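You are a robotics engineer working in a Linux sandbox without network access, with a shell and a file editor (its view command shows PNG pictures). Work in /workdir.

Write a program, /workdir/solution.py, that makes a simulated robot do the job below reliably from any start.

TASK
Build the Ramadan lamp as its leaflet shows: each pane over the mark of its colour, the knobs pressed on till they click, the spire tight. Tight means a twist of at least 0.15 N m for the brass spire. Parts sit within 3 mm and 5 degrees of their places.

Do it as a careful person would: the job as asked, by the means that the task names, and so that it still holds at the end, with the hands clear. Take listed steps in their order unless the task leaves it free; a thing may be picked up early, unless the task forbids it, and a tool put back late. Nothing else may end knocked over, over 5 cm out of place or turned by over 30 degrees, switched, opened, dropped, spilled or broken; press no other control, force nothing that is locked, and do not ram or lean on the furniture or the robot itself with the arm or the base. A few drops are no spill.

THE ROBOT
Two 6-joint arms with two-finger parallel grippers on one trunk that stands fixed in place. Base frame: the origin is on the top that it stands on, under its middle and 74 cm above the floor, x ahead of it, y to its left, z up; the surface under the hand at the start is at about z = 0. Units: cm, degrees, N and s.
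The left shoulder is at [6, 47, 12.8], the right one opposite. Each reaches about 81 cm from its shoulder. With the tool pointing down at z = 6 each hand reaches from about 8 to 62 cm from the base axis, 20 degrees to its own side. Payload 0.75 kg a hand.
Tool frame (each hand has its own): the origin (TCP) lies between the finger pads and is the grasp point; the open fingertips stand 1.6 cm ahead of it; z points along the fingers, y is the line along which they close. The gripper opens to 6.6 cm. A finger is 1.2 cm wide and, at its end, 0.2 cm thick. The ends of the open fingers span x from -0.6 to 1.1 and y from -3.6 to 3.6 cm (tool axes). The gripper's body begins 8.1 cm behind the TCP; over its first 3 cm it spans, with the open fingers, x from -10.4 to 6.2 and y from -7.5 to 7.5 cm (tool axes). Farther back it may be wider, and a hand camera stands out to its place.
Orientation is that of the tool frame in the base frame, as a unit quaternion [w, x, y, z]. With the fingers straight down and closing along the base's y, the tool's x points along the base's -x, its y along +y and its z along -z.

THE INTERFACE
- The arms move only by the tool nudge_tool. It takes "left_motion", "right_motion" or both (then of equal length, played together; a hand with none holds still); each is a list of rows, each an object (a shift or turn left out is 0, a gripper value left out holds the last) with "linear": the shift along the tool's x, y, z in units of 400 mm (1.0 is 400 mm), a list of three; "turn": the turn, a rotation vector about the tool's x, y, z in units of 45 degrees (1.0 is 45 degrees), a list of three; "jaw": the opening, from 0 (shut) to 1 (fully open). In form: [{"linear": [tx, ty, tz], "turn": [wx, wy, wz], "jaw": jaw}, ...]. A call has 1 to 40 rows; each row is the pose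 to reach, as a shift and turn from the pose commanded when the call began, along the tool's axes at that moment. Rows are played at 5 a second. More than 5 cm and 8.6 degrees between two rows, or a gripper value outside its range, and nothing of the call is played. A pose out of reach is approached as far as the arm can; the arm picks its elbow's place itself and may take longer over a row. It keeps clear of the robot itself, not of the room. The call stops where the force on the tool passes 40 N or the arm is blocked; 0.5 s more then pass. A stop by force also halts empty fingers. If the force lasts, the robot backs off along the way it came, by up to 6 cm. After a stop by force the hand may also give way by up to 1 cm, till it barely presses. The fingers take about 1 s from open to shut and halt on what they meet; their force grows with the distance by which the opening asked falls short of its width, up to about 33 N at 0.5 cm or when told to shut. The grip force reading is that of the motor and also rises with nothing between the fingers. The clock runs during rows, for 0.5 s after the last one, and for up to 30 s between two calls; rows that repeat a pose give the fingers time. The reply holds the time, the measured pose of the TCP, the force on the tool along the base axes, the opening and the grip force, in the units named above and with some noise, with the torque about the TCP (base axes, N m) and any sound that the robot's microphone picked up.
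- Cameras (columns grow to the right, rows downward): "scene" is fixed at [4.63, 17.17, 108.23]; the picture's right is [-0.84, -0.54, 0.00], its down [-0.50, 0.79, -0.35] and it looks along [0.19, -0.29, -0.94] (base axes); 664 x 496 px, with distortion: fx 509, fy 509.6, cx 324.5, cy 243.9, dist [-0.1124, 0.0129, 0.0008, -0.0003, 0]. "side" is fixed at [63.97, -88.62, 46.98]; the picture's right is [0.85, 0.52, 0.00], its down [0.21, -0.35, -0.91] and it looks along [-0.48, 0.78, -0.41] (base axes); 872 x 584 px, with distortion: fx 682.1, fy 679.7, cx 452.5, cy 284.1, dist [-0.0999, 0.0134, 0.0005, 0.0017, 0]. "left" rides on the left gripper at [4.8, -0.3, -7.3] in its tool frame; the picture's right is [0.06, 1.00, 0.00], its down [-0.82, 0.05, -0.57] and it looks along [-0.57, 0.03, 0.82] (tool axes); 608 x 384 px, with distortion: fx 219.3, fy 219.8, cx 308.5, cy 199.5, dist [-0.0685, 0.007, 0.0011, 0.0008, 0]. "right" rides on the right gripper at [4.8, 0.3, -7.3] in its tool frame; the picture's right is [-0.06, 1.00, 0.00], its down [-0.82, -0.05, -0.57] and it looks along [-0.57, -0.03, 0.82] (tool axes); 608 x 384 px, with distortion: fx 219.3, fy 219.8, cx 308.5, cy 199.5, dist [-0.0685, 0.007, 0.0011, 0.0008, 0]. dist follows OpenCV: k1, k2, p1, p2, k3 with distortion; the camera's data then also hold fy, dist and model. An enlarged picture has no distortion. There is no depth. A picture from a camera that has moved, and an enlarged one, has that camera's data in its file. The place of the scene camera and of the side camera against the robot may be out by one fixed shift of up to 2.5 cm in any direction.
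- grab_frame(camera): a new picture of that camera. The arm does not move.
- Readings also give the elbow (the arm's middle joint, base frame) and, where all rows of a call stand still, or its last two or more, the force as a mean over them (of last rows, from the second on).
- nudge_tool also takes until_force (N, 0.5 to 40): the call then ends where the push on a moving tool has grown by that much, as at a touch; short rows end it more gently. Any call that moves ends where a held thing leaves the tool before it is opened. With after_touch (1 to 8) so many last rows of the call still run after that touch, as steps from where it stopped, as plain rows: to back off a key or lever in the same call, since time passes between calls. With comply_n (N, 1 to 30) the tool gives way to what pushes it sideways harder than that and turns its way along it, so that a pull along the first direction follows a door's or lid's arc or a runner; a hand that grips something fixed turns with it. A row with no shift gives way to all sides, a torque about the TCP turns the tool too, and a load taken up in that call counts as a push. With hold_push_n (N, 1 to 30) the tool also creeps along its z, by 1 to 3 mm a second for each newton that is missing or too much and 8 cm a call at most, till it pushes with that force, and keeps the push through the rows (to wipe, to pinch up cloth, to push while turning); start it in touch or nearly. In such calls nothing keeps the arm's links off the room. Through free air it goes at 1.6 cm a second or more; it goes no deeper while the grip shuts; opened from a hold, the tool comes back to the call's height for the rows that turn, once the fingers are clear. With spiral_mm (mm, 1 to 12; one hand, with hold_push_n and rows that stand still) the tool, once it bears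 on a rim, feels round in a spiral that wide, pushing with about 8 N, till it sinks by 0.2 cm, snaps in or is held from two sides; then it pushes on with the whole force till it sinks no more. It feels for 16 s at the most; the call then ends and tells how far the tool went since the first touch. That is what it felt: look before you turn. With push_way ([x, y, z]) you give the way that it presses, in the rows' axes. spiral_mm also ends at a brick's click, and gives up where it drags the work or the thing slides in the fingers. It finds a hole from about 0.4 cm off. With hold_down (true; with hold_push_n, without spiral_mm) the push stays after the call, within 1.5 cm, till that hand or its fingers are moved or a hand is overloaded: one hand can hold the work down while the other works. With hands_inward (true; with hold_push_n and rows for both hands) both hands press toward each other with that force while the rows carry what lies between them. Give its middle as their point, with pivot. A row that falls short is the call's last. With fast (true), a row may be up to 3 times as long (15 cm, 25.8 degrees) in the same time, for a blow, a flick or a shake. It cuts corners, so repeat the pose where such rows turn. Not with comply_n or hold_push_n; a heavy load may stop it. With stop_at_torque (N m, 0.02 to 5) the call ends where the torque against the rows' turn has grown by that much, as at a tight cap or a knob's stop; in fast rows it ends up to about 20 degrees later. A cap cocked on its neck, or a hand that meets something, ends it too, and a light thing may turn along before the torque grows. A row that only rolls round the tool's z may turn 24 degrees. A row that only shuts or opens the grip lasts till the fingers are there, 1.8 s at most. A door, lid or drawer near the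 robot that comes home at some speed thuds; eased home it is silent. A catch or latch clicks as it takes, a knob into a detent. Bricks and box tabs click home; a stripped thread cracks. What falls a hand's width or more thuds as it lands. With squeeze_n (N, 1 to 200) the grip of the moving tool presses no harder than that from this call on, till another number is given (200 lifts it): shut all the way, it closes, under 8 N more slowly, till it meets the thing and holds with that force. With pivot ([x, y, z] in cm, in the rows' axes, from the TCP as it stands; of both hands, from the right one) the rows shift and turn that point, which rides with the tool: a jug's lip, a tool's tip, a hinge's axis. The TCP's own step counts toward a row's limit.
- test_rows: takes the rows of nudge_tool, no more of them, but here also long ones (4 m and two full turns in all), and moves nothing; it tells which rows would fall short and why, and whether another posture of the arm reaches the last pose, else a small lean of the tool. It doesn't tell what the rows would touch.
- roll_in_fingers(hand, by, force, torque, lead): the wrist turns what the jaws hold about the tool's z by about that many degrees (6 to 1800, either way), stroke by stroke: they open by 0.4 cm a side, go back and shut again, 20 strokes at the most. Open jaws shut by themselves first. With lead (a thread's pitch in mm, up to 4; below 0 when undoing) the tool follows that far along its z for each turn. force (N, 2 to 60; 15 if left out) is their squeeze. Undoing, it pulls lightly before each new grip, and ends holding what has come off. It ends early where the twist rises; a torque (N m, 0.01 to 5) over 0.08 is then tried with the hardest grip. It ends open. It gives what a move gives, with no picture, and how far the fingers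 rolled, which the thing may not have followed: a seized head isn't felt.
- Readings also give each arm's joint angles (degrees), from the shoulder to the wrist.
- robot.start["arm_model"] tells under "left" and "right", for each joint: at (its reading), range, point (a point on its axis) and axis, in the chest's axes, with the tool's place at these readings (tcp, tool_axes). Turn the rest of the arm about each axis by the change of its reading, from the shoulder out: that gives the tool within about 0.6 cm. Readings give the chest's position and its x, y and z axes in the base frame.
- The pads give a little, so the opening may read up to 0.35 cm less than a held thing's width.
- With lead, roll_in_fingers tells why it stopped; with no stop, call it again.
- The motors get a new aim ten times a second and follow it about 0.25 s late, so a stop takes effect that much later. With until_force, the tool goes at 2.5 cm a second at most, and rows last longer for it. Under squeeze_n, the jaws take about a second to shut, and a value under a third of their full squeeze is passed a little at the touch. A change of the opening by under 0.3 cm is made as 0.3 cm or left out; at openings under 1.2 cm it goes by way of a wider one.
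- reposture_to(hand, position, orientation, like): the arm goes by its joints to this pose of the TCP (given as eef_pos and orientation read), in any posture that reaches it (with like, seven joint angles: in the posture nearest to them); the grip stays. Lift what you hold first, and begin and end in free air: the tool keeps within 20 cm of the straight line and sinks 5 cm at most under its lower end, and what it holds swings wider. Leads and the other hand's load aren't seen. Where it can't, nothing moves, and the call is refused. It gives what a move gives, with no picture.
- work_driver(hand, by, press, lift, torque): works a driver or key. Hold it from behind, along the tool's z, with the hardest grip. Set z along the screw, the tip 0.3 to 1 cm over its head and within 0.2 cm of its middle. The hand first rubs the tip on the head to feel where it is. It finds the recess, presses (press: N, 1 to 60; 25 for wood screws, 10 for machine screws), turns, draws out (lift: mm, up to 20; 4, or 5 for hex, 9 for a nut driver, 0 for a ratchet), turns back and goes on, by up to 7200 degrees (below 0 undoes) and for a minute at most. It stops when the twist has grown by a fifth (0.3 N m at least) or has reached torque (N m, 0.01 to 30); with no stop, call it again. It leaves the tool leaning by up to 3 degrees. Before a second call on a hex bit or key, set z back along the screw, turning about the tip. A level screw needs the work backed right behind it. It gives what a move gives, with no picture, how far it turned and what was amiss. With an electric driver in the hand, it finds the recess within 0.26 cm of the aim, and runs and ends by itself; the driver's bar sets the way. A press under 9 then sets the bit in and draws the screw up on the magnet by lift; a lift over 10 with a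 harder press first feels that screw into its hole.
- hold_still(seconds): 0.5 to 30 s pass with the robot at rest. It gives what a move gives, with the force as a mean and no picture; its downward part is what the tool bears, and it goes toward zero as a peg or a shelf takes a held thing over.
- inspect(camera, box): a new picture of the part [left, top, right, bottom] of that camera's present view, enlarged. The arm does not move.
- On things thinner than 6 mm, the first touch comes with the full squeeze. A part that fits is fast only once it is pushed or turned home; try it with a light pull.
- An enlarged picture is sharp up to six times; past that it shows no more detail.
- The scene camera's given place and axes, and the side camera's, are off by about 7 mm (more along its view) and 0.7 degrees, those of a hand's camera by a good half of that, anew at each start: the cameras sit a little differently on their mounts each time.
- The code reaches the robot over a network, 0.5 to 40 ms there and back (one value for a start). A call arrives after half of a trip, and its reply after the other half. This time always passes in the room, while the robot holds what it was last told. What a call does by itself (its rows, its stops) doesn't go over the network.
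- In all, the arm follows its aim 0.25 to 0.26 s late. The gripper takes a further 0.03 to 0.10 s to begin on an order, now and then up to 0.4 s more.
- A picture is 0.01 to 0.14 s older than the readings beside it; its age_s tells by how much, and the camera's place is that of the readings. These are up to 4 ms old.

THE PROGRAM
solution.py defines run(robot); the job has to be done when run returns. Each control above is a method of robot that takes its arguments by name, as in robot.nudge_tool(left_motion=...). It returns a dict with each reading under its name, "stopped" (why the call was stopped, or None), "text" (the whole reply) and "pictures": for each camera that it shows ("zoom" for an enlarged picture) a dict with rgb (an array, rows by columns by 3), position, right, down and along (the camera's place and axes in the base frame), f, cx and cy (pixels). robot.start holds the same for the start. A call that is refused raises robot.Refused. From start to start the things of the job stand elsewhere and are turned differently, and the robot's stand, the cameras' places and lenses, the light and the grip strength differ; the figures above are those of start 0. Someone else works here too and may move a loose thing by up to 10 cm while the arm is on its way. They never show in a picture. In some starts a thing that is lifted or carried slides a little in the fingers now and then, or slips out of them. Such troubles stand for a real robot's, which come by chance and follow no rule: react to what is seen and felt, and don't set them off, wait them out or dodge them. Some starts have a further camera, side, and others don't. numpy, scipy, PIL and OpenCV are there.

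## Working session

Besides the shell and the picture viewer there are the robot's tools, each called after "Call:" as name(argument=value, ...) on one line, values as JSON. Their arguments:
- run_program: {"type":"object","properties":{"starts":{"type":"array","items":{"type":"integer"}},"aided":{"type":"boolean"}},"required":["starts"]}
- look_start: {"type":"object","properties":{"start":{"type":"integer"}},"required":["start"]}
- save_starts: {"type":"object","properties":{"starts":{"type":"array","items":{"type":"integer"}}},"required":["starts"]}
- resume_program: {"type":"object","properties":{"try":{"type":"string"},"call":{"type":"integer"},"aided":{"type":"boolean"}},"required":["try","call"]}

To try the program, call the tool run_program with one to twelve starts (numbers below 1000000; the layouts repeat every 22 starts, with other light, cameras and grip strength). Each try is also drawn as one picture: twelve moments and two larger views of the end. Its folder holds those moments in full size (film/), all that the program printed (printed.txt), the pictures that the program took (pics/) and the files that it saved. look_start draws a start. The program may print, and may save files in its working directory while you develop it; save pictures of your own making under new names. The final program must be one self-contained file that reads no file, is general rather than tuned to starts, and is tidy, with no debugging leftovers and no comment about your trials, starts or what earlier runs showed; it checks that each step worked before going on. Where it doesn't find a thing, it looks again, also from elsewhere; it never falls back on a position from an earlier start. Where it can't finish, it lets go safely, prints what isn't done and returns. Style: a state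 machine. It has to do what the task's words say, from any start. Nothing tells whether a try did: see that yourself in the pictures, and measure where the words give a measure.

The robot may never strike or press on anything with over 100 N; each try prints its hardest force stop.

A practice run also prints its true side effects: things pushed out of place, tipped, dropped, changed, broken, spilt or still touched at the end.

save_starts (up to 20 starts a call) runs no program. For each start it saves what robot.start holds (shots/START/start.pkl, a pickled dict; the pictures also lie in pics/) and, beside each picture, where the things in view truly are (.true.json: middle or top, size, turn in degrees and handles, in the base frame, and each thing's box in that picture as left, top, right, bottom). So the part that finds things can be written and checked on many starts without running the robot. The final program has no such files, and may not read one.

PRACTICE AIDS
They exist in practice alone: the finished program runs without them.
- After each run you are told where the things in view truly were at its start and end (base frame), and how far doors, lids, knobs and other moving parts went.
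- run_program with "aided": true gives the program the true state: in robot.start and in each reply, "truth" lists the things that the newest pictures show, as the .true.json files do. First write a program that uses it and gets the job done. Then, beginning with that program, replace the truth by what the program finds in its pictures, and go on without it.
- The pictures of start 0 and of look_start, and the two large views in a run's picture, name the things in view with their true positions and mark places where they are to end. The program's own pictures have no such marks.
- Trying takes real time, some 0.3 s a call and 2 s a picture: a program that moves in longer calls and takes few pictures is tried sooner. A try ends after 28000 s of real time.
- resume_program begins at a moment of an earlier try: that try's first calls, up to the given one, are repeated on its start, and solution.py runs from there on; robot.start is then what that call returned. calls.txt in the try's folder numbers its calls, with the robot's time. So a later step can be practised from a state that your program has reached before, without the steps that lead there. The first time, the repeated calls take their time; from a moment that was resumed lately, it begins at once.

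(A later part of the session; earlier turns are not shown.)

```bash
cd /workdir/src; cat e_room.py e2_things.py f_bench.py
```

```text
from d_vision import *

# ------------------------------------------------------------------------------- keeping clear

CELL, CORNER, CELLS = 0.2, np.array([-16.0, -76.0]), (440, 760)  # the map's rows run along x
MARGINS = (0.0, 0.2, 0.4, 0.8, 1.4, 2.2)
ROOM = 1.3  # kept round a travelling arm
ARMS_APART = 9.0
PALM_POINTS = PALM.skin(1.8)
FOREARM_POINTS = Shape(box(-2.5, 2.5, -2.5, 2.5, 8, FOREARM + 2)).skin(4.0)


def disc(radius):
    return cv2.getStructuringElement(cv2.MORPH_ELLIPSE, (2 * round(radius / CELL) + 1,) * 2)


def cells(points):
    index = np.clip(np.round((np.nan_to_num(points[..., :2]) - CORNER) / CELL).astype(int), 0, np.subtract(CELLS, 1))
    return index[..., 0], index[..., 1]


def map_points():
    """x and y of every cell of the map."""
    return np.moveaxis(np.indices(CELLS, np.float32), 0, -1) * CELL + CORNER.astype(np.float32)


def footprint(shape, pose, margin):
    """A mask of the map's cells under a shape and within a margin of it."""
    outline = cv2.convexHull(np.transpose(cells(carry(pose, shape.corners)))[:, ::-1].astype(np.int32))
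    return cv2.dilate(cv2.fillConvexPoly(np.zeros(CELLS, np.uint8), outline, 1), disc(margin)) > 0


@lru_cache
def finger_points(width):
    return np.vstack([carry(pose, shape.skin(0.6)) for shape, pose in fingers(width)])


class Obstacles:
    """A height map of all that stands on the table."""

    def __init__(self, heights, bodies=()):
        heights = heights.copy()
        for shape, pose in bodies:
            points = carry(pose, shape.skin(0.14))
            np.maximum.at(heights, cells(points), points[:, 2].astype(np.float32))
        heights[heights <= 0] = -9
        self.layers = np.stack([cv2.dilate(heights, disc(margin)) for margin in MARGINS[1:]], -1)

    def gap(self, points):
        """The least distance from each set of points to an obstacle, up to the widest margin."""
        above = np.maximum(points[..., 2:].astype(np.float32) - self.layers[cells(points)], 0)
        return np.minimum(np.hypot(above.min(-2, initial=99), MARGINS[:-1]).min(-1), MARGINS[-1])


def coarse_points(arm, q):
    """Few points that lie within 3 cm of every part of the hand and the forearm."""
    elbow, _, tool = arm.links(q)
    hand = [(0, 0, z) for z in range(0, -21, -4)] + [(0, y, z) for y in (-5, 5) for z in (-4, -9)] + [(-8, 0, -10), (4, 0, -9)]
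    return np.concatenate([carry(tool, hand), carry(elbow, [(0, 0, z) for z in range(0, 30, 5)])], -2)


def gaps(arm, q, obstacles, width):
    """At each of these joint readings, the room round the fingers and round the rest of the arm."""
    tips, body = [np.zeros(0)], [np.zeros(0)]
    for first in range(0, len(q), 200):
        elbow, _, tool = arm.links(q[first:first + 200])
        palm = carry(inv(elbow) @ tool, PALM_POINTS)
        folded = np.any((norm(palm[..., :2]) < 4.2) & (palm[..., 2] < FOREARM - 7.5), -1)
        points = np.concatenate([carry(tool, PALM_POINTS), carry(elbow, FOREARM_POINTS)], -2)
        body.append(np.minimum(obstacles.gap(points), points[..., 2].min(-1)) * ~folded)
        tips.append(obstacles.gap(carry(tool, finger_points(round(width, 1)))))
    return np.concatenate(tips), np.concatenate(body)


def off_turret(arm, tool):
    """How far the hand keeps from the arm's own turret, beyond what the robot insists on."""
    points = carry(inv(arm.shoulder) @ tool, PALM_POINTS)
    return np.hypot(norm(points[..., :2]), np.maximum(points[..., 2], 0)).min(-1) - 11


def is_clear(arm, q, obstacles, load):
    """At each of these joint readings, whether the arm and its load have room to travel over the table."""
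    q = np.atleast_2d(q)
    clear = allowed(q)
    q = q[clear]
    tool = arm.links(q)[2]
    good = (np.minimum(*gaps(arm, q, obstacles, arm.width)) >= ROOM) & (carry(tool, PAD)[:, 2] >= 3.5)
    good &= off_turret(arm, tool) > 0
    if load is not None:
        points = carry(tool, load)
        good &= (obstacles.gap(points) >= ROOM) & (points[..., 2].min(-1) >= 3)
    clear[clear] = good
    return clear


def apart(arm, q, points):
    """At each of these joint readings, how far the arm's coarse points keep from other points."""
    return norm(coarse_points(arm, q)[..., None, :] - points.reshape(-1, 3)).min((-1, -2), initial=99)


def find_route(starts, goals, clear):
    """Corners of a way in joint space on which clear holds. starts and goals hold the two ends, each followed by
    places above it; failing a way over those, two trees grow toward each other."""
    def free(a, b):
        return clear(np.linspace(a, b, int(abs(b - a).max() / 1.5) + 3)[1:-1]).all()

    start, goal, chance = starts[0], goals[0], np.random.default_rng()
    if free(start, goal):
        return [goal]
    trees = [[[ends[0]]] + [[ends[0], q] for q in ends[1:] if clear(q)[0] and free(ends[0], q)] for ends in (starts, goals)]
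    for out, home in sorted(itertools.product(*trees), key=lambda pair: sum(norm(b[-1] - b[0]) for b in pair))[1:]:
        if free(out[-1], home[-1]):
            return (out + home[::-1])[1:]
    for attempt in range(600):
        grown, waiting = trees[attempt % 2], trees[1 - attempt % 2]
        target = start + (goal - start) * chance.random() + chance.normal((0, -12, -8, 0, 0, 0), (20, 18, 18, 20, 20, 30))
        branch = min(grown, key=lambda b: norm(b[-1] - target))
        target = branch[-1] + (target - branch[-1]) * chance.choice([0.25, 1])
        if clear(target)[0] and free(branch[-1], target):
            grown.append(branch + [target])
            partner = min(waiting, key=lambda b: norm(b[-1] - target))
            if free(target, partner[-1]):
                return (grown[-1] + partner[::-1])[::1 if attempt % 2 == 0 else -1][1:]
    raise Setback("no free way for the arm")
from e_room import *

# ------------------------------------------------------------------------------------------ things


class Rest:
    """One way in which a shape lies on a flat top."""

    def __init__(self, shape, level, tipped=np.eye(4), yaws=(0, 0)):
        """level is the height at which it is looked for, yaws the range of turns that look different."""
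        corners = carry(tipped, shape.corners)
        self.pose = shift(*-carry(tipped, shape.middle)[:2], -corners[:, 2].min()) @ tipped
        self.shape, self.level = shape, level
        step = min(20, np.degrees(0.5 / shape.radius))
        self.yaws = np.linspace(*yaws, int(np.ptp(yaws) / step) + 1, endpoint=False)
        self.few_yaws = np.linspace(*yaws, int(np.ptp(yaws) / 61) + 1, endpoint=False)

    def stencil(self, yaw):
        """Weights for the map's cells: positive within the shape, negative round it."""
        points = carry(turn(Z, yaw) @ self.pose, self.shape.skin(0.14))
        half = int(norm(points[:, :2]).max() / CELL) + 7
        inside = np.zeros((2 * half + 1,) * 2, np.float32)
        inside[tuple(np.round(points[points[:, 2] > self.level - 0.1, :2].T / CELL).astype(int) + half)] = 1
        ring = cv2.dilate(inside, disc(1.0)) - cv2.dilate(inside, disc(0.2))
        return inside / inside.sum() - ring / ring.sum()


@dataclass(eq=False)
class Grip:
    pose: np.ndarray  # of the tool in the part's axes
    width: float
    opening: float
    cost: float
    final: bool  # whether the part may be fitted in this grip


def grips(point, depth, width, tilts, axes=(np.eye(4),), plays=(1.3, 0.6), cost=0.0, final=180):
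    """Grips that close along the y of the axes and lean about it, the fingertips reaching depth past the point."""
    return [Grip(shift(*point) @ base @ turn(Y, 180 + tilt) @ shift(-PAD[0], 0, depth - PAD[2]), width, width + play,
                 cost + (play < 1), abs(tilt) <= final) for base in axes for tilt in tilts for play in plays]


def fan(widest, step):
    return np.arange(-widest, widest + 1, step)


@dataclass(eq=False)
class Kind:
    name: str
    shape: Shape
    colour: str
    rests: list
    twins: np.ndarray = None  # the turns that leave it as it was
    grips: list = None
    count: int = 1


@dataclass(eq=False)
class Thing:
    kind: Kind
    pose: np.ndarray
    setbacks: int = 0
    rest: np.ndarray = None  # its pose when it was last picked up

    @property
    def middle(self):
        return carry(self.pose, self.kind.shape.middle)

    @property
    def support(self):
        """The height of its lowest point."""
        return carry(self.pose, self.kind.shape.corners)[:, 2].min()

    @property
    def body(self):
        return self.kind.shape, self.pose


def kind_of(name, shape, colour, rests, *more, **options):
    return Kind(name, shape, colour, [Rest(shape, *rest) for rest in rests], *more, **options)


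UPRIGHT, LYING = np.eye(4), turn(Y, 90)
ROUND, SIXFOLD, TWOFOLD = (turn(Z, np.arange(0, 360, step)) for step in (15, 60, 180))
PANE_RESTS = [(8.4, UPRIGHT, (0, 180)), (0.2, turn(X, 90), (0, 180))]
KNOB_PRESSES = grips((0, 0, 1.85), 0, 0.85, fan(20, 10), plays=[1.75])  # with the fingertips on the cone
PANE_GRIPS = grips((0, 0, 7.9), 1.0, 0.3, fan(30, 10), plays=[1.8])

leaflet = kind_of("leaflet", LEAFLET, "white", [(0, UPRIGHT, (-20, 20))])
frame = kind_of("frame", FRAME, "brass", [(2.0, UPRIGHT, (0, 60))])
rack = kind_of("rack", RACK, "wood or glass", [(1.1, UPRIGHT, (0, 180))])
board = kind_of("board", BOARD, "wood", [(1.1, UPRIGHT, (0, 180))])
candle = kind_of("candle", CANDLE, "white", [(6.3,), (1.5, LYING, (0, 360))], ROUND,
                 grips((0, 0, 6), 0.9, 3, fan(75, 15)))
red_pane = kind_of("red pane", PANE, "red", PANE_RESTS, TWOFOLD, PANE_GRIPS, count=3)
green_pane = kind_of("green pane", PANE, "green", PANE_RESTS, TWOFOLD, PANE_GRIPS, count=3)
collar = kind_of("collar", COLLAR, "brass", [(0.5, UPRIGHT, (0, 60))], SIXFOLD,
                 grips((0, 5.65, 0.55), 0.35, 2.5, fan(20, 10), TWOFOLD))
knob = kind_of("knob", KNOB, "brass", [(0.65, LYING, (0, 360)), (1.1,)], ROUND,
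               grips((0, 0, 0.85), 0.38, 1.3, fan(120, 15))
               + grips((0, 0, 1.2), 0.42, 2.4, fan(20, 20), turn(X, [90, -90]), cost=2, final=-1)
               + grips((0, 0, 0.75), 0.38, 1.55, [-110, -90, -70, 70, 90, 110], turn(X, [30, -30]), [1.3, 0.7], 3, -1), count=6)
dome = kind_of("dome", DOME, "brass", [(2.0, UPRIGHT, (0, 60)), (4.5, turn(Y, 114.6) @ turn(Z, 30), (0, 360))], SIXFOLD,
               grips((0, 0, 6.45), 0.6, 2.2, fan(70, 10), turn(Z, [0, 15, 30, 45]), plays=[1.5]))
blue_bead = kind_of("blue bead", BLUE_BEAD, "blue", [(1.1,), (1.5, LYING, (0, 360))], ROUND,
                    grips((0, 0, 1.1), 0.55, 3, fan(90, 15)))
white_bead = kind_of("white bead", WHITE_BEAD, "white", [(0.8,), (1.1, LYING, (0, 360))], ROUND,
                     grips((0, 0, 0.8), 0.42, 2.2, fan(90, 15)))
spire = kind_of("spire", SPIRE, "brass", [(1.25, LYING, (0, 360)), (1.1, turn(Y, 112.5), (0, 360)), (1.0,)], ROUND,
                grips((0, 0, 0.76), 0.48, 2.5, np.outer([1, -1], [18, 34, 38, 52, 56, 72, 90, 112]).ravel(), final=-1)
                + grips((0, 0, 0.76), 0.35, 2.5, [0]))
FITTINGS = leaflet, board, rack
KINDS = leaflet, frame, collar, dome, board, rack, red_pane, green_pane, candle, spire, blue_bead, white_bead, knob


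@dataclass(eq=False)
class Seat:
    """The place of a part on the part that guides it."""
    kind: Kind
    base: Kind
    place: np.ndarray
    entry: float  # how far above its place the part meets its guide
    clear: float = 0.0  # and how far above it things that stand beside its way
    thing: Thing = None  # the part that sits there
    fast: bool = False  # whether it has been pressed or screwed on, if it has to be
    done: bool = False

    @property
    def hover(self):
        """How far above its place the part is lined up."""
        return max(self.entry, self.clear) + 0.7


def seats_of_lamp(pane_kinds):
    """The leaflet's steps in their order; within a step the order is free."""
    return [[Seat(candle, frame, shift(z=DECK), 1.26)],
            [Seat(kind, frame, side @ shift(0, PANE_PLANE, DECK), POST_TOP - DECK, PIN_TOP - DECK)
             for kind, side in zip(pane_kinds, SIXFOLD)],
            [Seat(collar, frame, shift(z=POST_TOP), PIN_TOP - POST_TOP)],
            [Seat(knob, frame, corner @ shift(PIN_CIRCLE, 0, POST_TOP + 1), 0.9) for corner in SIXFOLD],
            [Seat(dome, collar, shift(z=0.3), 0.7, 2.0)],
            [Seat(blue_bead, dome, shift(z=7.2), 4.5)],
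            [Seat(white_bead, dome, shift(z=9.4), 2.3)],
            [Seat(spire, dome, shift(z=11), 0.7)]]
from e2_things import *

# --------------------------------------------------------------------------------------- the bench

WHOLE_TABLE = [(x, y * side) for side in (1, -1) for y, row in ((48, (54, 37, 20)), (28, (3, 20, 37, 54)), (6, (54, 37, 20, 3)))
               for x in row]


def places_round(point, radius):
    return point[:2] + radius * np.array([(0, 0), (1, 0), (0.3, 1), (-0.8, 0.6), (-0.8, -0.6), (0.3, -1)])


def unseen_ground():
    """Heights to keep above while the table has not been looked at."""
    x, y = np.moveaxis(map_points(), -1, 0)
    return np.maximum(16 + 2.2 * np.maximum(x - 50, 0), robot_ground())


def robot_ground():
    """Heights of the camera mast and of the arms' feet."""
    x, y = np.moveaxis(map_points(), -1, 0)
    mast, foot = np.hypot(np.maximum(x, 0), y), np.hypot(np.maximum(x - 6, 0), abs(y) - 47)
    return np.select([mast < 2.6, mast < 3.7, mast < 4.9, (foot < 5.5) & (x > 0), foot < 6.9, foot < 10.6],
                     [99, 12, 7, 21, 9.5, 1.0], 0).astype(np.float32)


class Bench:
    """What is known of the table, and the arms' safe ways over it."""

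    def __init__(self, robot):
        self.left, self.right = self.arms = [Arm(robot, "left"), Arm(robot, "right")]
        self.ground = unseen_ground()
        self.table = None  # a mask of its top on the map
        self.things = []
        self.steps = []  # the leaflet's steps, each a list of seats
        self.haze = np.zeros(CELLS, np.float32)  # heights that a lost thing may reach
        self.setbacks = 0  # since the last part was fitted

    @property
    def seats(self):
        return sum(self.steps, [])

    @property
    def lamp(self):
        """The frame and all that is on it."""
        return [self.the(frame)] + [seat.thing for seat in self.seats if seat.thing]

    @property
    def loose(self):
        return [thing for thing in self.things if thing not in self.lamp]

    def move_lamp(self, pose):
        change = shift(*pose[:2, 3]) @ turn(Z, heading(pose[:3, 0])) @ inv(self.the(frame).pose)
        for thing in self.lamp:
            thing.pose = change @ thing.pose

    def whims(self, shape):
        """Random costs, so that a choice that has failed is not made again and again."""
        return np.random.default_rng().random(shape) * min(0.6 * self.setbacks, 3)

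    def forget(self, thing):
        self.things.remove(thing)
        self.haze[footprint(*thing.body, 10)] = thing.kind.shape.corners[:, 2].max() + WOOD_TOP

    def lacks(self, kind):
        return kind.count - sum(thing.kind is kind for thing in self.things)

    def the(self, kind):
        return next(thing for thing in self.things if thing.kind is kind)

    def pose_of(self, seat):
        return self.the(seat.base).pose @ seat.place

    def set_down(self, thing):
        """Gives a thing the height of the top that lies under it."""
        cell = cells(thing.middle)
        on_wood = any(footprint(*other.body, 0)[cell] for other in self.things if other.kind in (board, rack))
        top = WOOD_TOP if on_wood else min(self.ground[cell], WOOD_TOP) if thing.kind is collar else robot_ground()[cell]
        thing.pose = shift(z=top - thing.support) @ thing.pose

    def other(self, arm):
        return self.right if arm is self.left else self.left

    def bodies(self, *without):
        return [thing.body for thing in self.things if thing not in without]

    def obstacles(self, *without):
        return Obstacles(np.maximum(self.ground, self.haze), self.bodies(*without, self.left.held, self.right.held))

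    def roomy(self, arm, alone=False):
        """A test for joint readings at which the arm and its load may travel."""
        obstacles, other = self.obstacles(), self.other(arm)
        load = carry(arm.grip, arm.held.kind.shape.skin(1.0)) if arm.held else None
        points = coarse_points(other, other.q)
        least = 0 if alone else min(ARMS_APART, apart(arm, arm.q, points) - 0.4)
        return lambda q: is_clear(arm, q, obstacles, load) & (apart(arm, q, points) > least)

    def back_out(self, arm):
        """Raises the hand, straight up if it can, till it has room to travel."""
        roomy, tool = self.roomy(arm, alone=True), arm.tool
        homeward = unit((arm.shoulder - tool)[:3, 3] * (1, 1, 0))
        for way in (UP, unit(UP - tool[:3, 2]), unit(UP + homeward), homeward):
            poses = shift(*np.outer(way, np.arange(0, 24, 0.7))) @ tool
            q = arm.solve(poses)
            good = roomy(q) & np.logical_and.accumulate(np.isfinite(q).all(1))
            if good[0]:
                return
            if good.any():
                return arm.step_to(poses[good.argmax()])

    def go(self, arm, q):
        self.back_out(arm)
        ends = [[end, *arm.solve(shift(z=[4, 9, 15]) @ arm.links(end)[2])] for end in (arm.q, q)]
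        arm.follow(find_route(*ends, self.roomy(arm)))

    def come_to(self, arm, tool, way, distance):
        """Brings the hand to a distance from a pose, travelling the last of it along the way toward that pose."""
        poses = shift(*np.outer(way, distance + np.arange(0, 22, 0.5))) @ tool
        q = arm.solve(poses)
        good = self.roomy(arm)(q) & np.logical_and.accumulate(allowed(q))
        if not good.any():
            raise Setback("no room for the hand to come in")
        first = good.argmax()
        first += first > 0 and good[first + 1:first + 2].any()
        self.go(arm, q[first])
        arm.settle(poses[first], 0.25, tries=2)
        if first:
            arm.step_to(poses[0], 1.0)

    def park(self, arm):
        side = np.sign(arm.shoulder[1, 3])
        q = arm.solve(shift(26, 42 * side, 29) @ turn(Y, 180))
        if abs(q - arm.q).max() > 5:
            self.go(arm, q)

    def viewpoints(self, arm, point, distances, slants, pitch=24):
        """Joint readings and camera poses that show a point in the part of the picture above the fingers."""
        distance, slant, azimuth, roll = grid(distances, slants, np.arange(0, 360, 30), np.arange(0, 360, 30))
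        cameras = (shift(*point) @ turn(Z, azimuth) @ turn(Y, slant) @ shift(z=distance) @ turn(X, 180)
                   @ turn(Z, roll) @ turn(X, -pitch))[(slant > 0) | (azimuth == 0)]
        q = arm.solve(cameras @ inv(arm.eye))
        return q[allowed(q)], cameras[allowed(q)]

    def face(self, arm, thing, distances, slants, liking=lambda ways: 0, strokes=(0,)):
        """Moves a camera to where it sees most of a thing; liking rates the directions from the thing to it.
        It leaves room for the other hand to rise and sink by the strokes."""
        q, cameras = self.viewpoints(arm, thing.middle, distances, slants)
        other = self.other(arm)
        swept = carry(shift(z=strokes), coarse_points(other, other.q))
        places, place = np.unique(cameras[:, :3, 3].round(2), axis=0, return_inverse=True)
        points = carry(thing.pose, thing.kind.shape.skin(thing.kind.shape.radius / 2))
        blockers = self.bodies(thing) + other.bodies
        hidden = np.array([np.any([shape.hides(shift(*-eye) @ pose, points - eye) for shape, pose in blockers], 0).mean()
                           for eye in places])
        rays = cameras[:, :3, 3] - thing.middle
        cost = (4 * hidden + self.whims(len(places)) / 3)[place.ravel()] + norm(rays) / 15 + norm(q - arm.q) / 500 - liking(unit(rays))
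        roomy = self.roomy(arm)
        for batch in np.array_split(q[np.argsort(cost)], len(q) // 60 + 1):
            for choice in batch[roomy(batch) & (apart(arm, batch, swept) > ARMS_APART + 0.5)][:1]:
                return self.go(arm, choice)
        raise Setback(f"the {arm.side} camera cannot face the {thing.kind.name}")

    def take_over(self, arm, opening=JAW):
        """Makes an empty hand ready for work, with the other one out of its way."""
        self.back_out(arm)
        self.park(self.other(arm))
        arm.set_jaw(opening)

    def sweep(self, places=WHOLE_TABLE):
        """Wide pictures of these places on the table."""
        views = []
        for place in places:
            arm = self.left if place[1] > 0 else self.right
            arm = self.other(arm) if arm.held else arm
            self.take_over(arm)
            q, cameras = self.viewpoints(arm, (*place, 0), [34, 38], [0, 10, 20, 30], 28)
            cost = norm(cameras[:, :2, 3] - place) + 15 * abs(cameras[:, 0, 0]) + 0.03 * norm(q - arm.q)
            q = q[np.argsort(cost + 4 * self.whims(len(q)))[:150]]
            for choice in q[self.roomy(arm)(q)][:1]:
                self.go(arm, choice)
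                views.append(photograph(arm))
        return views


def seen_from_above(view, image, height):
    """A picture of a view laid onto the map at a height."""
    lens = np.array([[view.focal, 0, view.centre[0]], [0, view.focal, view.centre[1]], [0, 0, 1]])
    plane = np.array([[0, CELL, CORNER[0]], [CELL, 0, CORNER[1]], [0, 0, height], [0, 0, 1]])
    return cv2.warpPerspective(image, lens @ inv(view.pose)[:3] @ plane, CELLS[::-1], flags=cv2.INTER_LINEAR | cv2.WARP_INVERSE_MAP)


def spot_frame(views):
    """The frame is the only brass thing that fills a disc as wide as its deck."""
    guesses = []
    for view in views:
        brass = seen_from_above(view, view.tint("brass"), DECK - 1)
        filled = cv2.filter2D(brass, -1, disc(6.6) / disc(6.6).sum())
        cell = np.unravel_index(filled.argmax(), CELLS)
        guesses.append((filled[cell], CORNER + CELL * np.array(cell), view))
    found = []
    for _, place, view in sorted(guesses, key=lambda guess: -guess[0])[:4]:
        for yaw in (0, 20, 40):
            found.append(measure_frame(view, shift(*place) @ turn(Z, yaw), 1.0, 8))
    pose, share = max(found, key=lambda result: result[1])
    if share < 0.4:
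        raise Setback("the frame is not to be seen")
    return shift(*pose[:2, 3]) @ turn(Z, heading(pose[:3, 0]))


def measure_frame(view, pose, doubt, yaw_doubt):
    spread = np.array([doubt, doubt, doubt, 2 * doubt, 2 * doubt, yaw_doubt])
    pose, _ = match_outline(FRAME, "brass", pose, [view], spread, pose @ shift(z=5), blurs=(1.2, 0.6, 0.3, 0.15)[int(doubt < 1):])
    sighting = Sighting(view, FRAME, pose, [])
    search_edges([sighting], pose @ shift(z=5), spread, [0.4, 0.4, 0.4, 0, 0, 3], 2)
    return sighting.pose, sighting.agreeing


def fit_errors(sightings, frame):
    """Sets the arms' errors so that all sightings (view, frame's pose in the camera's axes) agree.

    Gives the frame's pose and each sighting's misfit in cm.
    """
    marks = hexagon([(7, 0), (5.6, PIN_TOP)]).reshape(-1, 3)
    arms = list(dict.fromkeys(view.arm for view, _ in sightings))
    doubts = np.array([[0.2] * 3 + [0.3] * 3, [2.0] * 6, [1.5] * 6, [0.4] * 3 + [0.6] * 3])

    def misfits(x):
        pose = frame @ motion(np.c_[x[:, :2], np.zeros((len(x), 3)), x[:, 2]])
        rows = []
        for view, seen in sightings:
            errors = x[:, 3:].reshape(len(x), -1, 4, 6)[:, arms.index(view.arm)] * doubts
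            camera = view.arm.links(view.q, errors)[2] @ view.arm.mount @ motion(errors[:, 3])
            expected, wanted = carry(inv(camera) @ pose, marks), carry(seen, marks)
            rows.append((expected[..., :2] / expected[..., 2:] - wanted[:, :2] / wanted[:, 2:]) * wanted[:, 2:])
        return np.stack(rows, 1).reshape(len(x), len(sightings), -1)

    x = least_squares(lambda x: np.c_[misfits(x).reshape(len(x), -1) / 0.03, x[:, 3:]], 3 + 24 * len(arms), 4)
    for arm, errors in zip(arms, x[3:].reshape(-1, 4, 6) * doubts):
        arm.errors = errors
    return frame @ shift(x[0], x[1]) @ turn(Z, x[2]), np.sqrt(np.mean(misfits(x[None])[0] ** 2, 1))


def calibrate(bench, pose):
    """Finds each arm's errors from pictures of the frame, taken in very different postures.

    Gives the frame's pose and the views.
    """
    sightings = []
    for arm in bench.arms[::-1]:
        bench.take_over(arm)
        q, _ = bench.viewpoints(arm, carry(pose, (0, 0, 6)), [28, 35], [0, 15, 30, 45], 22)
        q = q[bench.roomy(arm)(q)]
        chosen, seen = [q[norm(q - q.mean(0)).argmin()]], 0
        while len(chosen) < 9:
            chosen.append(q[(norm((q[:, None] - chosen) * (2, 1.5, 1.2, 1, 1, 0.4)).min(1) + 10 * bench.whims(len(q))).argmax()])
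        while chosen:
            bench.go(arm, chosen.pop(norm(np.array(chosen) - arm.q).argmin()))
            view = photograph(arm, carry(pose, (0, 0, 6)), 12 if seen < 2 else 10)
            found, share = measure_frame(view, pose, *((1.5, 4) if seen < 3 else (0.5, 1.5)))
            note("cal", arm.side, round(share, 2))
            if share > 0.65:
                sightings.append((view, inv(view.pose) @ found))
                pose, misfits = fit_errors(sightings, pose)
                seen += 1
            elif seen + len(chosen) < 7:
                break
        if seen > 7 and misfits.max() > 0.06:
            del sightings[misfits.argmax()]
            pose, misfits = fit_errors(sightings, pose)
        if seen < 7 or misfits.max() > 0.08:
            raise Setback("the pictures of the frame do not agree")
    note("calibrated", six_of(pose), misfits)
    return pose, [view for view, _ in sightings]


def read_marks(views, pose):
    """How red the mark on each side of the frame is, from -1 for green to 1."""
    redness = []
    for side in pose @ SIXFOLD:
        points, total, weight = carry(side, [(x, 6.76, 3.11) for x in np.linspace(-1.5, 1.5, 7)]), 0, 30
        for view in views:
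            size = unit(view.pose[:3, 3] - points[3]) @ side[:3, 1] * view.scale(points[3])
            shown = view.inside(view.pixels(points)) & ~view.hidden(points, view.blockers)
            if size > 3.5 and shown.any():
                total += size * sample((view.tint("red") - view.tint("green")).astype(np.float32), view.pixels(points[shown])).sum()
                weight += size * shown.sum()
        redness.append(total / weight)
    return np.array(redness)
```

```bash
cd /workdir/src; cat c_shapes.py g_survey.py; cat ../dev/drive.py; cat ../tmp/lg.py ../tmp/lv.py
```

```text
from a_geometry import *

# ------------------------------------------------------------------------------------------ shapes


class Shape:
    """A body made of flat faces."""

    def __init__(self, *lofts):
        """Each loft is a stack of rings of corners, bottom first and counterclockwise."""
        corners, faces = [], []
        for rings in lofts:
            rings = np.asarray(rings, float)
            index = len(corners) + np.arange(rings[..., 0].size).reshape(rings.shape[:2])
            ahead = np.roll(index, -1, 1)
            faces += list(np.stack([index[:-1], ahead[:-1], ahead[1:], index[1:]], -1).reshape(-1, 4))
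            if not np.allclose(rings[0], rings[-1]):
                faces += [index[0, ::-1], index[-1]]
            corners += list(rings.reshape(-1, 3))
        self.corners = np.array(corners)
        self.middle = (self.corners.min(0) + self.corners.max(0)) / 2
        self.radius = norm(self.corners - self.middle).max()
        self.normals = unit(np.array([np.cross(self.corners[f], self.corners[np.roll(f, -1)]).sum(0) for f in faces]))
        sides = {}
        for number, face in enumerate(faces):
            for pair in zip(face, np.roll(face, -1)):
                sides.setdefault(tuple(sorted(pair)), []).append(number)
        self.edges = np.array(list(sides))
        self.beside = self.normals[[(s[0], s[-1]) for s in sides.values()]]  # of the faces at each edge
        self.creased = np.sum(self.beside[:, 0] * self.beside[:, 1], -1) < 0.9
        self.triangles = np.array([(f[0], a, b) for f in faces for a, b in zip(f[1:], f[2:])])

    @lru_cache(None)
    def skin(self, spacing):
        """Points all over the surface."""
        def thin(points):
            return points[np.unique(np.round(points / spacing) @ (1, 1e3, 1e6), return_index=True)[1]]

        patches = [self.corners]
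        for a, b, c in self.corners[self.triangles]:
            u, v = grid(*[np.linspace(0, 1, int(2 * side / spacing) + 2) for side in (max(norm(b - a), norm(c - a)), norm(c - b))])
            patches.append(thin(a + np.outer(u, b - a) + np.outer(u * v, c - b)))
        return thin(np.vstack(patches))

    def hides(self, pose, points):
        """Which points lie behind the shape; pose and points are in a camera's axes."""
        middle, hidden = carry(pose, self.middle), np.zeros(len(points), bool)
        near = (norm(np.cross(unit(points), middle)) < self.radius) & (norm(points) > norm(middle) - self.radius)
        if near.any():
            triangles = carry(pose, self.corners)[self.triangles]
            triangles = triangles[np.linalg.det(triangles) < -1e-6]
            weights = inv(triangles.transpose(0, 2, 1)).astype(np.float32) @ points[near].T.astype(np.float32)
            hidden[near] = np.any((weights.min(1) >= 0) & (weights.sum(1) > 1 + 0.04 / norm(points[near])), 0)
        return hidden


def lathe(profile, sides=24, pose=np.eye(4)):
    angles = np.arange(sides) * 2 * np.pi / sides
    return carry(pose, [np.stack([r * np.cos(angles), r * np.sin(angles), np.full(sides, z)], 1) for r, z in profile])


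def hexagon(profile):
    """A six-sided loft from distances to the flats; a corner lies on the x axis."""
    return lathe([(flat / COS30, z) for flat, z in profile], 6)


def slabs(*levels):
    """A four-sided loft from (x0, x1, y0, y1, z)."""
    return np.array([[(x0, y0, z), (x1, y0, z), (x1, y1, z), (x0, y1, z)] for x0, x1, y0, y1, z in levels], float)


def box(x0, x1, y0, y1, z0, z1):
    return slabs((x0, x1, y0, y1, z0), (x0, x1, y0, y1, z1))


DECK, POST_TOP, PIN_TOP, PIN_CIRCLE, PANE_PLANE, WOOD_TOP = 3.6, 12.7, 14.6, 6.466, 5.6, 1.2


def frame_shape():
    lofts = [hexagon([(7.4, 0), (7.4, 0.6), (4.465, 2.2)]), hexagon([(6.7, 2.6), (6.7, DECK)]),
             lathe([(2, DECK), (2, 4.86), (1.55, 4.86), (1.55, DECK), (2, DECK)])]
    for corner in turn(Z, np.arange(0, 360, 60)):
        lofts.append(lathe([(0.25, POST_TOP), (0.25, PIN_TOP - 0.115), (0.135, PIN_TOP)], 12, corner @ shift(PIN_CIRCLE)))
        lofts.append(carry(corner @ turn(Z, 30), box(5.8, 6.05, -2.3, 2.3, DECK, 4.2)))
        for wall, rim in (((5.8, 6.1), (5.95, 6.1)), ((5.1, 5.4), (5.1, 5.25))):
            for side in (1, -1):
                rings = [[(inner, -2.3, z), (inner, -inner / 3 ** 0.5, z), (outer, -outer / 3 ** 0.5, z), (outer, -2.3, z)]
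                         for (inner, outer), z in ((wall, DECK), (wall, POST_TOP - 0.42), (rim, POST_TOP))]
                lofts.append(carry(corner @ turn(Z, 30 * side), np.multiply(rings, (1, side, 1))[:, ::side]))
    return Shape(*lofts)


def bored(profile, bore, chamfer, depth):
    """A turned part with a chamfered hole in its underside."""
    inside = [(bore, depth), (bore, chamfer - bore), (chamfer, 0)]
    return Shape(lathe(inside[2:] + profile + inside))


FRAME = frame_shape()
CANDLE = Shape(lathe([(1.3, 0), (1.5, 0.2), (1.5, 6.8), (1.3, 7), (0.2, 7), (0.4, 7.55), (0.1, 8.6)]))
PANE = Shape(box(-2.7, 2.7, -0.15, 0.15, 0, 9))
COLLAR = Shape(hexagon([(4.4, 0), (6.9, 0), (6.9, 1), (4.4, 1), (4.4, 0)]))
KNOB = bored([(0.65, 0), (0.65, 1.42), (0.1, 2.4), (0.01, 2.4)], 0.28, 0.37, 1.0)
DOME = Shape(hexagon([(4.1, 0), (4.3, 0.7)]), hexagon([(4.8, 0.7), (4.5, 2.4), (3.5, 3.8), (1.1, 5.6)]),
             lathe([(1.1, 5.6), (1.1, 7.2)]), lathe([(0.3, 7.2), (0.3, 11.6), (0.2, 11.7)], 12))
BLUE_BEAD = bored([(1, 0), (1.5, 0.6), (1.5, 1.6), (1, 2.2), (0.45, 2.2)], 0.33, 0.45, 2.08)
WHITE_BEAD = bored([(0.73, 0), (1.1, 0.46), (1.1, 1.14), (0.73, 1.6), (0.45, 1.6)], 0.33, 0.45, 1.48)
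SPIRE = bored([(0.9, 0), (1.25, 0.24), (1.25, 1.24), (0.49, 1.83), (0.1, 4.02), (0.01, 4.02)], 0.3, 0.42, 1.0)
BOARD = Shape(box(-13, 13, -2.5, 2.5, 0, WOOD_TOP),
              *[lathe([(0.2, WOOD_TOP), (0.2, 2)], 8, shift(x)) for x in np.arange(-10.5, 11, 4.2)])
RACK = Shape(box(-3.6, 3.6, -12.1, 12.1, 0, WOOD_TOP),
             *[box(-3.4, 3.4, y - 0.25, y + 0.25, WOOD_TOP, 2.7) for y in np.add(*grid(np.arange(-10.5, 11, 4.2), (-0.8, 0.8)))])
LEAFLET = Shape(slabs((0, 17, -21.3, 21.3, 0), (0, 17, -21.3, 21.3, 0.6), (15, 17, -21.3, 21.3, 38)))

PAD = np.array([0.33, 0.0, 1.55])  # the middle of the fingertips in the tool's axes
FINGER = slabs((-1.9, 1.9, 0.8, 2.75, -7.4), (-2.7, 3.0, 0.65, 2.85, -5.0), (-2.15, 2.2, 0.45, 2.5, -3.3),
               (-0.15, 0.83, 0, 0.2, PAD[2]))
FINGERS = {1: Shape(FINGER), -1: Shape((FINGER * (1, -1, 1))[:, ::-1])}
PALM = Shape(box(-2, 2, -7.5, 7.5, -10, -7.4), box(-3, 3, -7.5, 7.5, -10, -9), box(-3.8, 3, -3, 3, -20, -9),
             box(-10.6, -3.8, -2.3, 2.3, -13.5, -8.6), box(2, 6.3, -0.8, 0.8, -9.4, -7.2))


def fingers(width):
    """The two fingers as (shape, pose in the tool's axes)."""
    return [(shape, shift(y=side * width / 2)) for side, shape in FINGERS.items()]
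from f_bench import *

# -------------------------------------------------------------------------------------- the survey


class Survey:
    """Maps of where several views agree on a colour."""

    def __init__(self, views):
        self.views, self.masks = views, [view.uncovered([]) for view in views]
        self.tints, self.search = {}, robot_ground() < 2
        x, y = np.moveaxis(map_points(), -1, 0)
        self.weights = []
        for view in views:
            ahead = (x - view.pose[0, 3]) * view.pose[0, 2] + (y - view.pose[1, 3]) * view.pose[1, 2] - view.pose[2, 3] * view.pose[2, 2]
            near = np.exp(-((x - view.pose[0, 3]) ** 2 + (y - view.pose[1, 3]) ** 2) / (2 * 22 ** 2))
            self.weights.append((near * (ahead > 12)).astype(np.float32))

    def cover(self, *bodies):
        """Leaves out of the views what is already known."""
        self.masks = [mask & view.uncovered(bodies) for view, mask in zip(self.views, self.masks)]

    def agreement(self, colour, height):
        if colour not in self.tints:
            self.tints = {colour: [np.log(0.12 + 0.88 * view.tint(colour)).astype(np.float32) for view in self.views]}
        total = np.zeros(CELLS + (2,), np.float32)
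        for view, tint, mask, weight in zip(self.views, self.tints[colour], self.masks, self.weights):
            total += seen_from_above(view, np.dstack([tint * mask, mask]), height) * weight[..., None]
        return (np.exp((total[..., 0] + 0.06 * np.log(0.12)) / (total[..., 1] + 0.06)) - 0.12) / 0.88 * self.search

    def table(self):
        """A mask of the table's top."""
        _, labels, stats, _ = cv2.connectedComponentsWithStats((self.agreement("table", 0) > 0.3).astype(np.uint8))
        top = (labels == 1 + stats[1:, cv2.CC_STAT_AREA].argmax()).astype(np.uint8)
        outline = cv2.convexHull(cv2.findNonZero(cv2.morphologyEx(top, cv2.MORPH_OPEN, disc(2))))
        return cv2.fillConvexPoly(top * 0, outline, 1) > 0

    def candidates(self, kind):
        """Likely poses for a kind of thing, the best first."""
        best, poses, choice = np.zeros(CELLS, np.float32), [], np.zeros(CELLS, int)
        for rest, support in itertools.product(kind.rests, (0,) if kind in (frame, *FITTINGS) else (0, WOOD_TOP)):
            shares = self.agreement(kind.colour, support + rest.level).astype(np.float32)
            for yaw in rest.yaws:
                score = cv2.filter2D(shares, -1, rest.stencil(yaw), borderType=cv2.BORDER_CONSTANT)
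                score *= 1 if rest is kind.rests[0] else 0.88
                choice[score > best] = len(poses)
                best = np.maximum(best, score)
                poses.append(shift(z=support) @ turn(Z, yaw) @ rest.pose)
        while best.max() > 0.28:
            cell = np.unravel_index(best.argmax(), CELLS)
            pose = shift(*CORNER + CELL * np.array(cell)) @ poses[choice[cell]]
            self.score = best.max()
            yield pose
            best[footprint(kind.shape, pose, 0.2 + 0.5 * min(kind.shape.radius, 4))] = 0

    def nearest_views(self, point, count):
        def shows(view, mask):
            pixel = view.pixels(point)
            return view.inside(pixel, 8) and mask[int(pixel[1]), int(pixel[0])]
        showing = [view for view, mask in zip(self.views, self.masks) if shows(view, mask)]
        return sorted(showing, key=lambda view: norm(view.pose[:3, 3] - point))[:count]


def recognise(thing, views, others, doubt, afresh=False):
    """Fits a resting thing to the views; afresh, in every way that it may lie. Gives its pose and the overlap."""
    kind, poses = thing.kind, [thing.pose]

    def fit(pose, blurs, yaw_doubt):
        spread = np.array([doubt, doubt, 0, 0, 0, yaw_doubt])
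        return match_outline(kind.shape, kind.colour, pose, views, spread, shift(*carry(pose, kind.shape.middle)), others, blurs)[0]

    alike = [(shape, pose) for shape, pose in others if shape not in (BOARD, RACK)]
    if afresh:
        poses += [shift(*thing.middle[:2], thing.support) @ turn(Z, yaw) @ rest.pose for rest in kind.rests for yaw in rest.few_yaws]
        poses = np.array([fit(pose, (0.3,), 20) for pose in poses])
        poses = poses[np.argsort(-overlap(kind.shape, kind.colour, poses, views, alike))[:3]]
    blurs = [blur for blur in (0.8, 0.4, 0.2, 0.1) if blur <= max(doubt, 0.2)]
    poses = [fit(pose, blurs, 30 * doubt / kind.shape.radius) for pose in poses]
    overlaps = overlap(kind.shape, kind.colour, poses, views, alike)
    return poses[overlaps.argmax()], overlaps.max()


def take_stock(bench, views):
    """Adds to the bench the things that the views show and that it lacks."""
    survey, first = Survey(views), bench.table is None
    if first:
        bench.table = survey.table()
    survey.search &= bench.table
    survey.cover(*[thing.body for thing in bench.things if thing.kind not in (board, rack)])
    for kind in filter(bench.lacks, KINDS):
        for pose in itertools.islice(survey.candidates(kind), kind.count + 3):
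            thing, fits = Thing(kind, pose), 1
            if kind is rack and any(norm(other.middle - thing.middle) < 8 for other in bench.things if other.kind is board):
                continue
            if kind not in (collar, *FITTINGS):
                bench.set_down(thing)
            if kind.shape not in (PANE, LEAFLET, RACK):
                thing.pose, fits = recognise(thing, survey.nearest_views(thing.middle, 3), bench.bodies(), 0.3)
            thing.note = (survey.score, fits)
            if fits > 0.4:
                bench.things.append(thing)
                if kind not in (board, rack):
                    survey.cover(thing.body)
            if not bench.lacks(kind):
                break
    if first:
        bench.ground = robot_ground()
        wood = cv2.morphologyEx((survey.agreement("wood", 1.1) > 0.35).astype(np.uint8), cv2.MORPH_OPEN, disc(0.4)) > 0
        for thing in bench.things:
            if thing.kind is collar and thing.support > 0.5:
                bench.ground[footprint(*thing.body, 0) | wood & footprint(*thing.body, 4)] = WOOD_TOP
        off_table = cv2.dilate(bench.table.astype(np.uint8), disc(3)) == 0
        bench.ground[off_table & (map_points()[..., 0] > 18)] = 99
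"""dev runner: logs, checkpoints (cN.pkl = (machine, state name)), resume"""
from harness import *
import harness,a_geometry,j_machine
from j_machine import *
def go(robot,resume=None,stop=None,prepare=None,pics=True):
    byref(); robot=Proxy(robot); show=noter(robot,pics)
    def listen(*a,machine=None,**k):
        show(*a,**k)
        if machine is not None:
            if a[1] in('choose','deliver','fasten','recover','search','find_lamp'):
                t=machine.trouble; machine.trouble=None; dump('c%d'%robot.n,(machine,a[1],type(t).__name__,str(t),getattr(t,'thing',None))); machine.trouble=t
            if stop and stop(machine,a[1]): raise StopIteration
    a_geometry.LISTENERS.append(listen)
    if resume:
        robot.n=int(re.search(r'c(\d+)\.pkl',resume).group(1)); C=load('/workdir/runs/'+resume)
        if prepare: m,state=prepare(C)
        else:
            m,state=C[:2]
            m.trouble=Lost(C[4]) if C[2]=='Lost' else Dropped(C[3]) if C[2]=='Dropped' else Setback(C[3])
        revive(m.bench,robot)
    else: m,state=Builder(robot),'take_bearings'
    known=[]; slid={}
    def on_truth(truth,quiet=False):
        for t in truth:
            c=np.array(t['centre']); name=t['name'].split()[-1]; word=' '.join(t['name'].split()[-2:])
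            held=[a for a in m.bench.arms if a.held and name in a.held.kind.name and norm(carry(a.tool@a.grip,a.held.kind.shape.middle)-c)<2.0]
            if held:
                a=held[0]; e=carry(inv(a.tool),c)
                if id(a.held) not in slid or norm(e-slid[id(a.held)])>.17: log('   [%d] T held'%robot.n,word,'off',e-carry(a.grip,a.held.kind.shape.middle),'tilt',t.get('tilt')); slid[id(a.held)]=e
            elif not any(n==t['name'] and norm(c-p)<.25 for n,p in known):
                known.append((t['name'],c))
                if not quiet: log('   [%d] T'%robot.n,word,c,t.get('yaw'),t.get('tilt'))
    robot.on_truth=on_truth; on_truth(robot.start.get('truth',[]),True)
    try: m.run(getattr(m,state),robot.Refused)
    except StopIteration: pass
    log('END cpu %.0f'%time.process_time(),'MB',__import__('resource').getrusage(0).ru_maxrss//1024)
"""lg.py RUN [from] [to] [regex]: condensed log"""
import sys,re,glob
for d in sorted(glob.glob('/workdir/runs/%s*'%sys.argv[1])):
    lo,hi=(int(sys.argv[2]) if len(sys.argv)>2 else 0),(int(sys.argv[3]) if len(sys.argv)>3 else 10**9)
    pat=sys.argv[4] if len(sys.argv)>4 else ''
    print('==',d.split('/')[-1]); n=0
    for l in open(d+'/log.txt'):
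        m=re.match(r'\s*\[?(\d+)',l); n=int(m.group(1)) if m else n
        if lo<=n<=hi and re.search(pat,l):
            l=re.sub(r'^(\d+) \d+s',r'\1',l.strip()); l=re.sub(r'\s+',' ',l).replace('[ ','[').replace(' ]',']').replace('0.','.').replace('-. ','0 ').replace(' . ',' 0 ') if 0 else re.sub(r'(?<!\d)0\.(?=\d)','.',re.sub(r'\s+',' ',l).replace('[ ','[').replace(' ]',']'))
            print(l[:int(sys.argv[5]) if len(sys.argv)>5 else 200])
import sys,json; sys.path.insert(0,'/workdir/dev')
from drive import *
from show import bgr,dots,mont
byref()
def machine(run,n=None):
    ns=sorted(int(re.search(r'c(\d+)\.pkl',p).group(1)) for p in glob.glob(f'/workdir/runs/{run}/c[0-9]*.pkl'))
    k=ns[-1] if n is None else max([m for m in ns if m<=n] or ns[:1])
    return load(f'/workdir/runs/{run}/c{k}.pkl')[0]
def view(run,n,b,width=6.6,side=None):
    files=sorted(int(os.path.basename(f).split('_')[0]) for f in glob.glob(f'/workdir/runs/{run}/pics/*_zoom.json'))
    calls=[int(l.split()[0]) for l in open(f'/workdir/runs/{run}/calls.txt') if 'inspect' in l][-len(files):]
    n=files[calls.index(n)]
    p=json.load(open(f'/workdir/runs/{run}/pics/{n:03d}_zoom.json')); p['rgb']=cv2.imread(f'/workdir/runs/{run}/pics/{n:03d}_zoom.png')[...,::-1].copy()
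    best=None
    for a in b.arms:
        if side and a.side!=side: continue
        w=a.width; a.width=width; v=View(a,p); a.width=w
        if np.isfinite(v.q).all() and (best is None or norm(v.pose[:3,3]-a.shoulder[:3,3])<norm(best.pose[:3,3]-best.arm.shoulder[:3,3])): best=v
    return best
```

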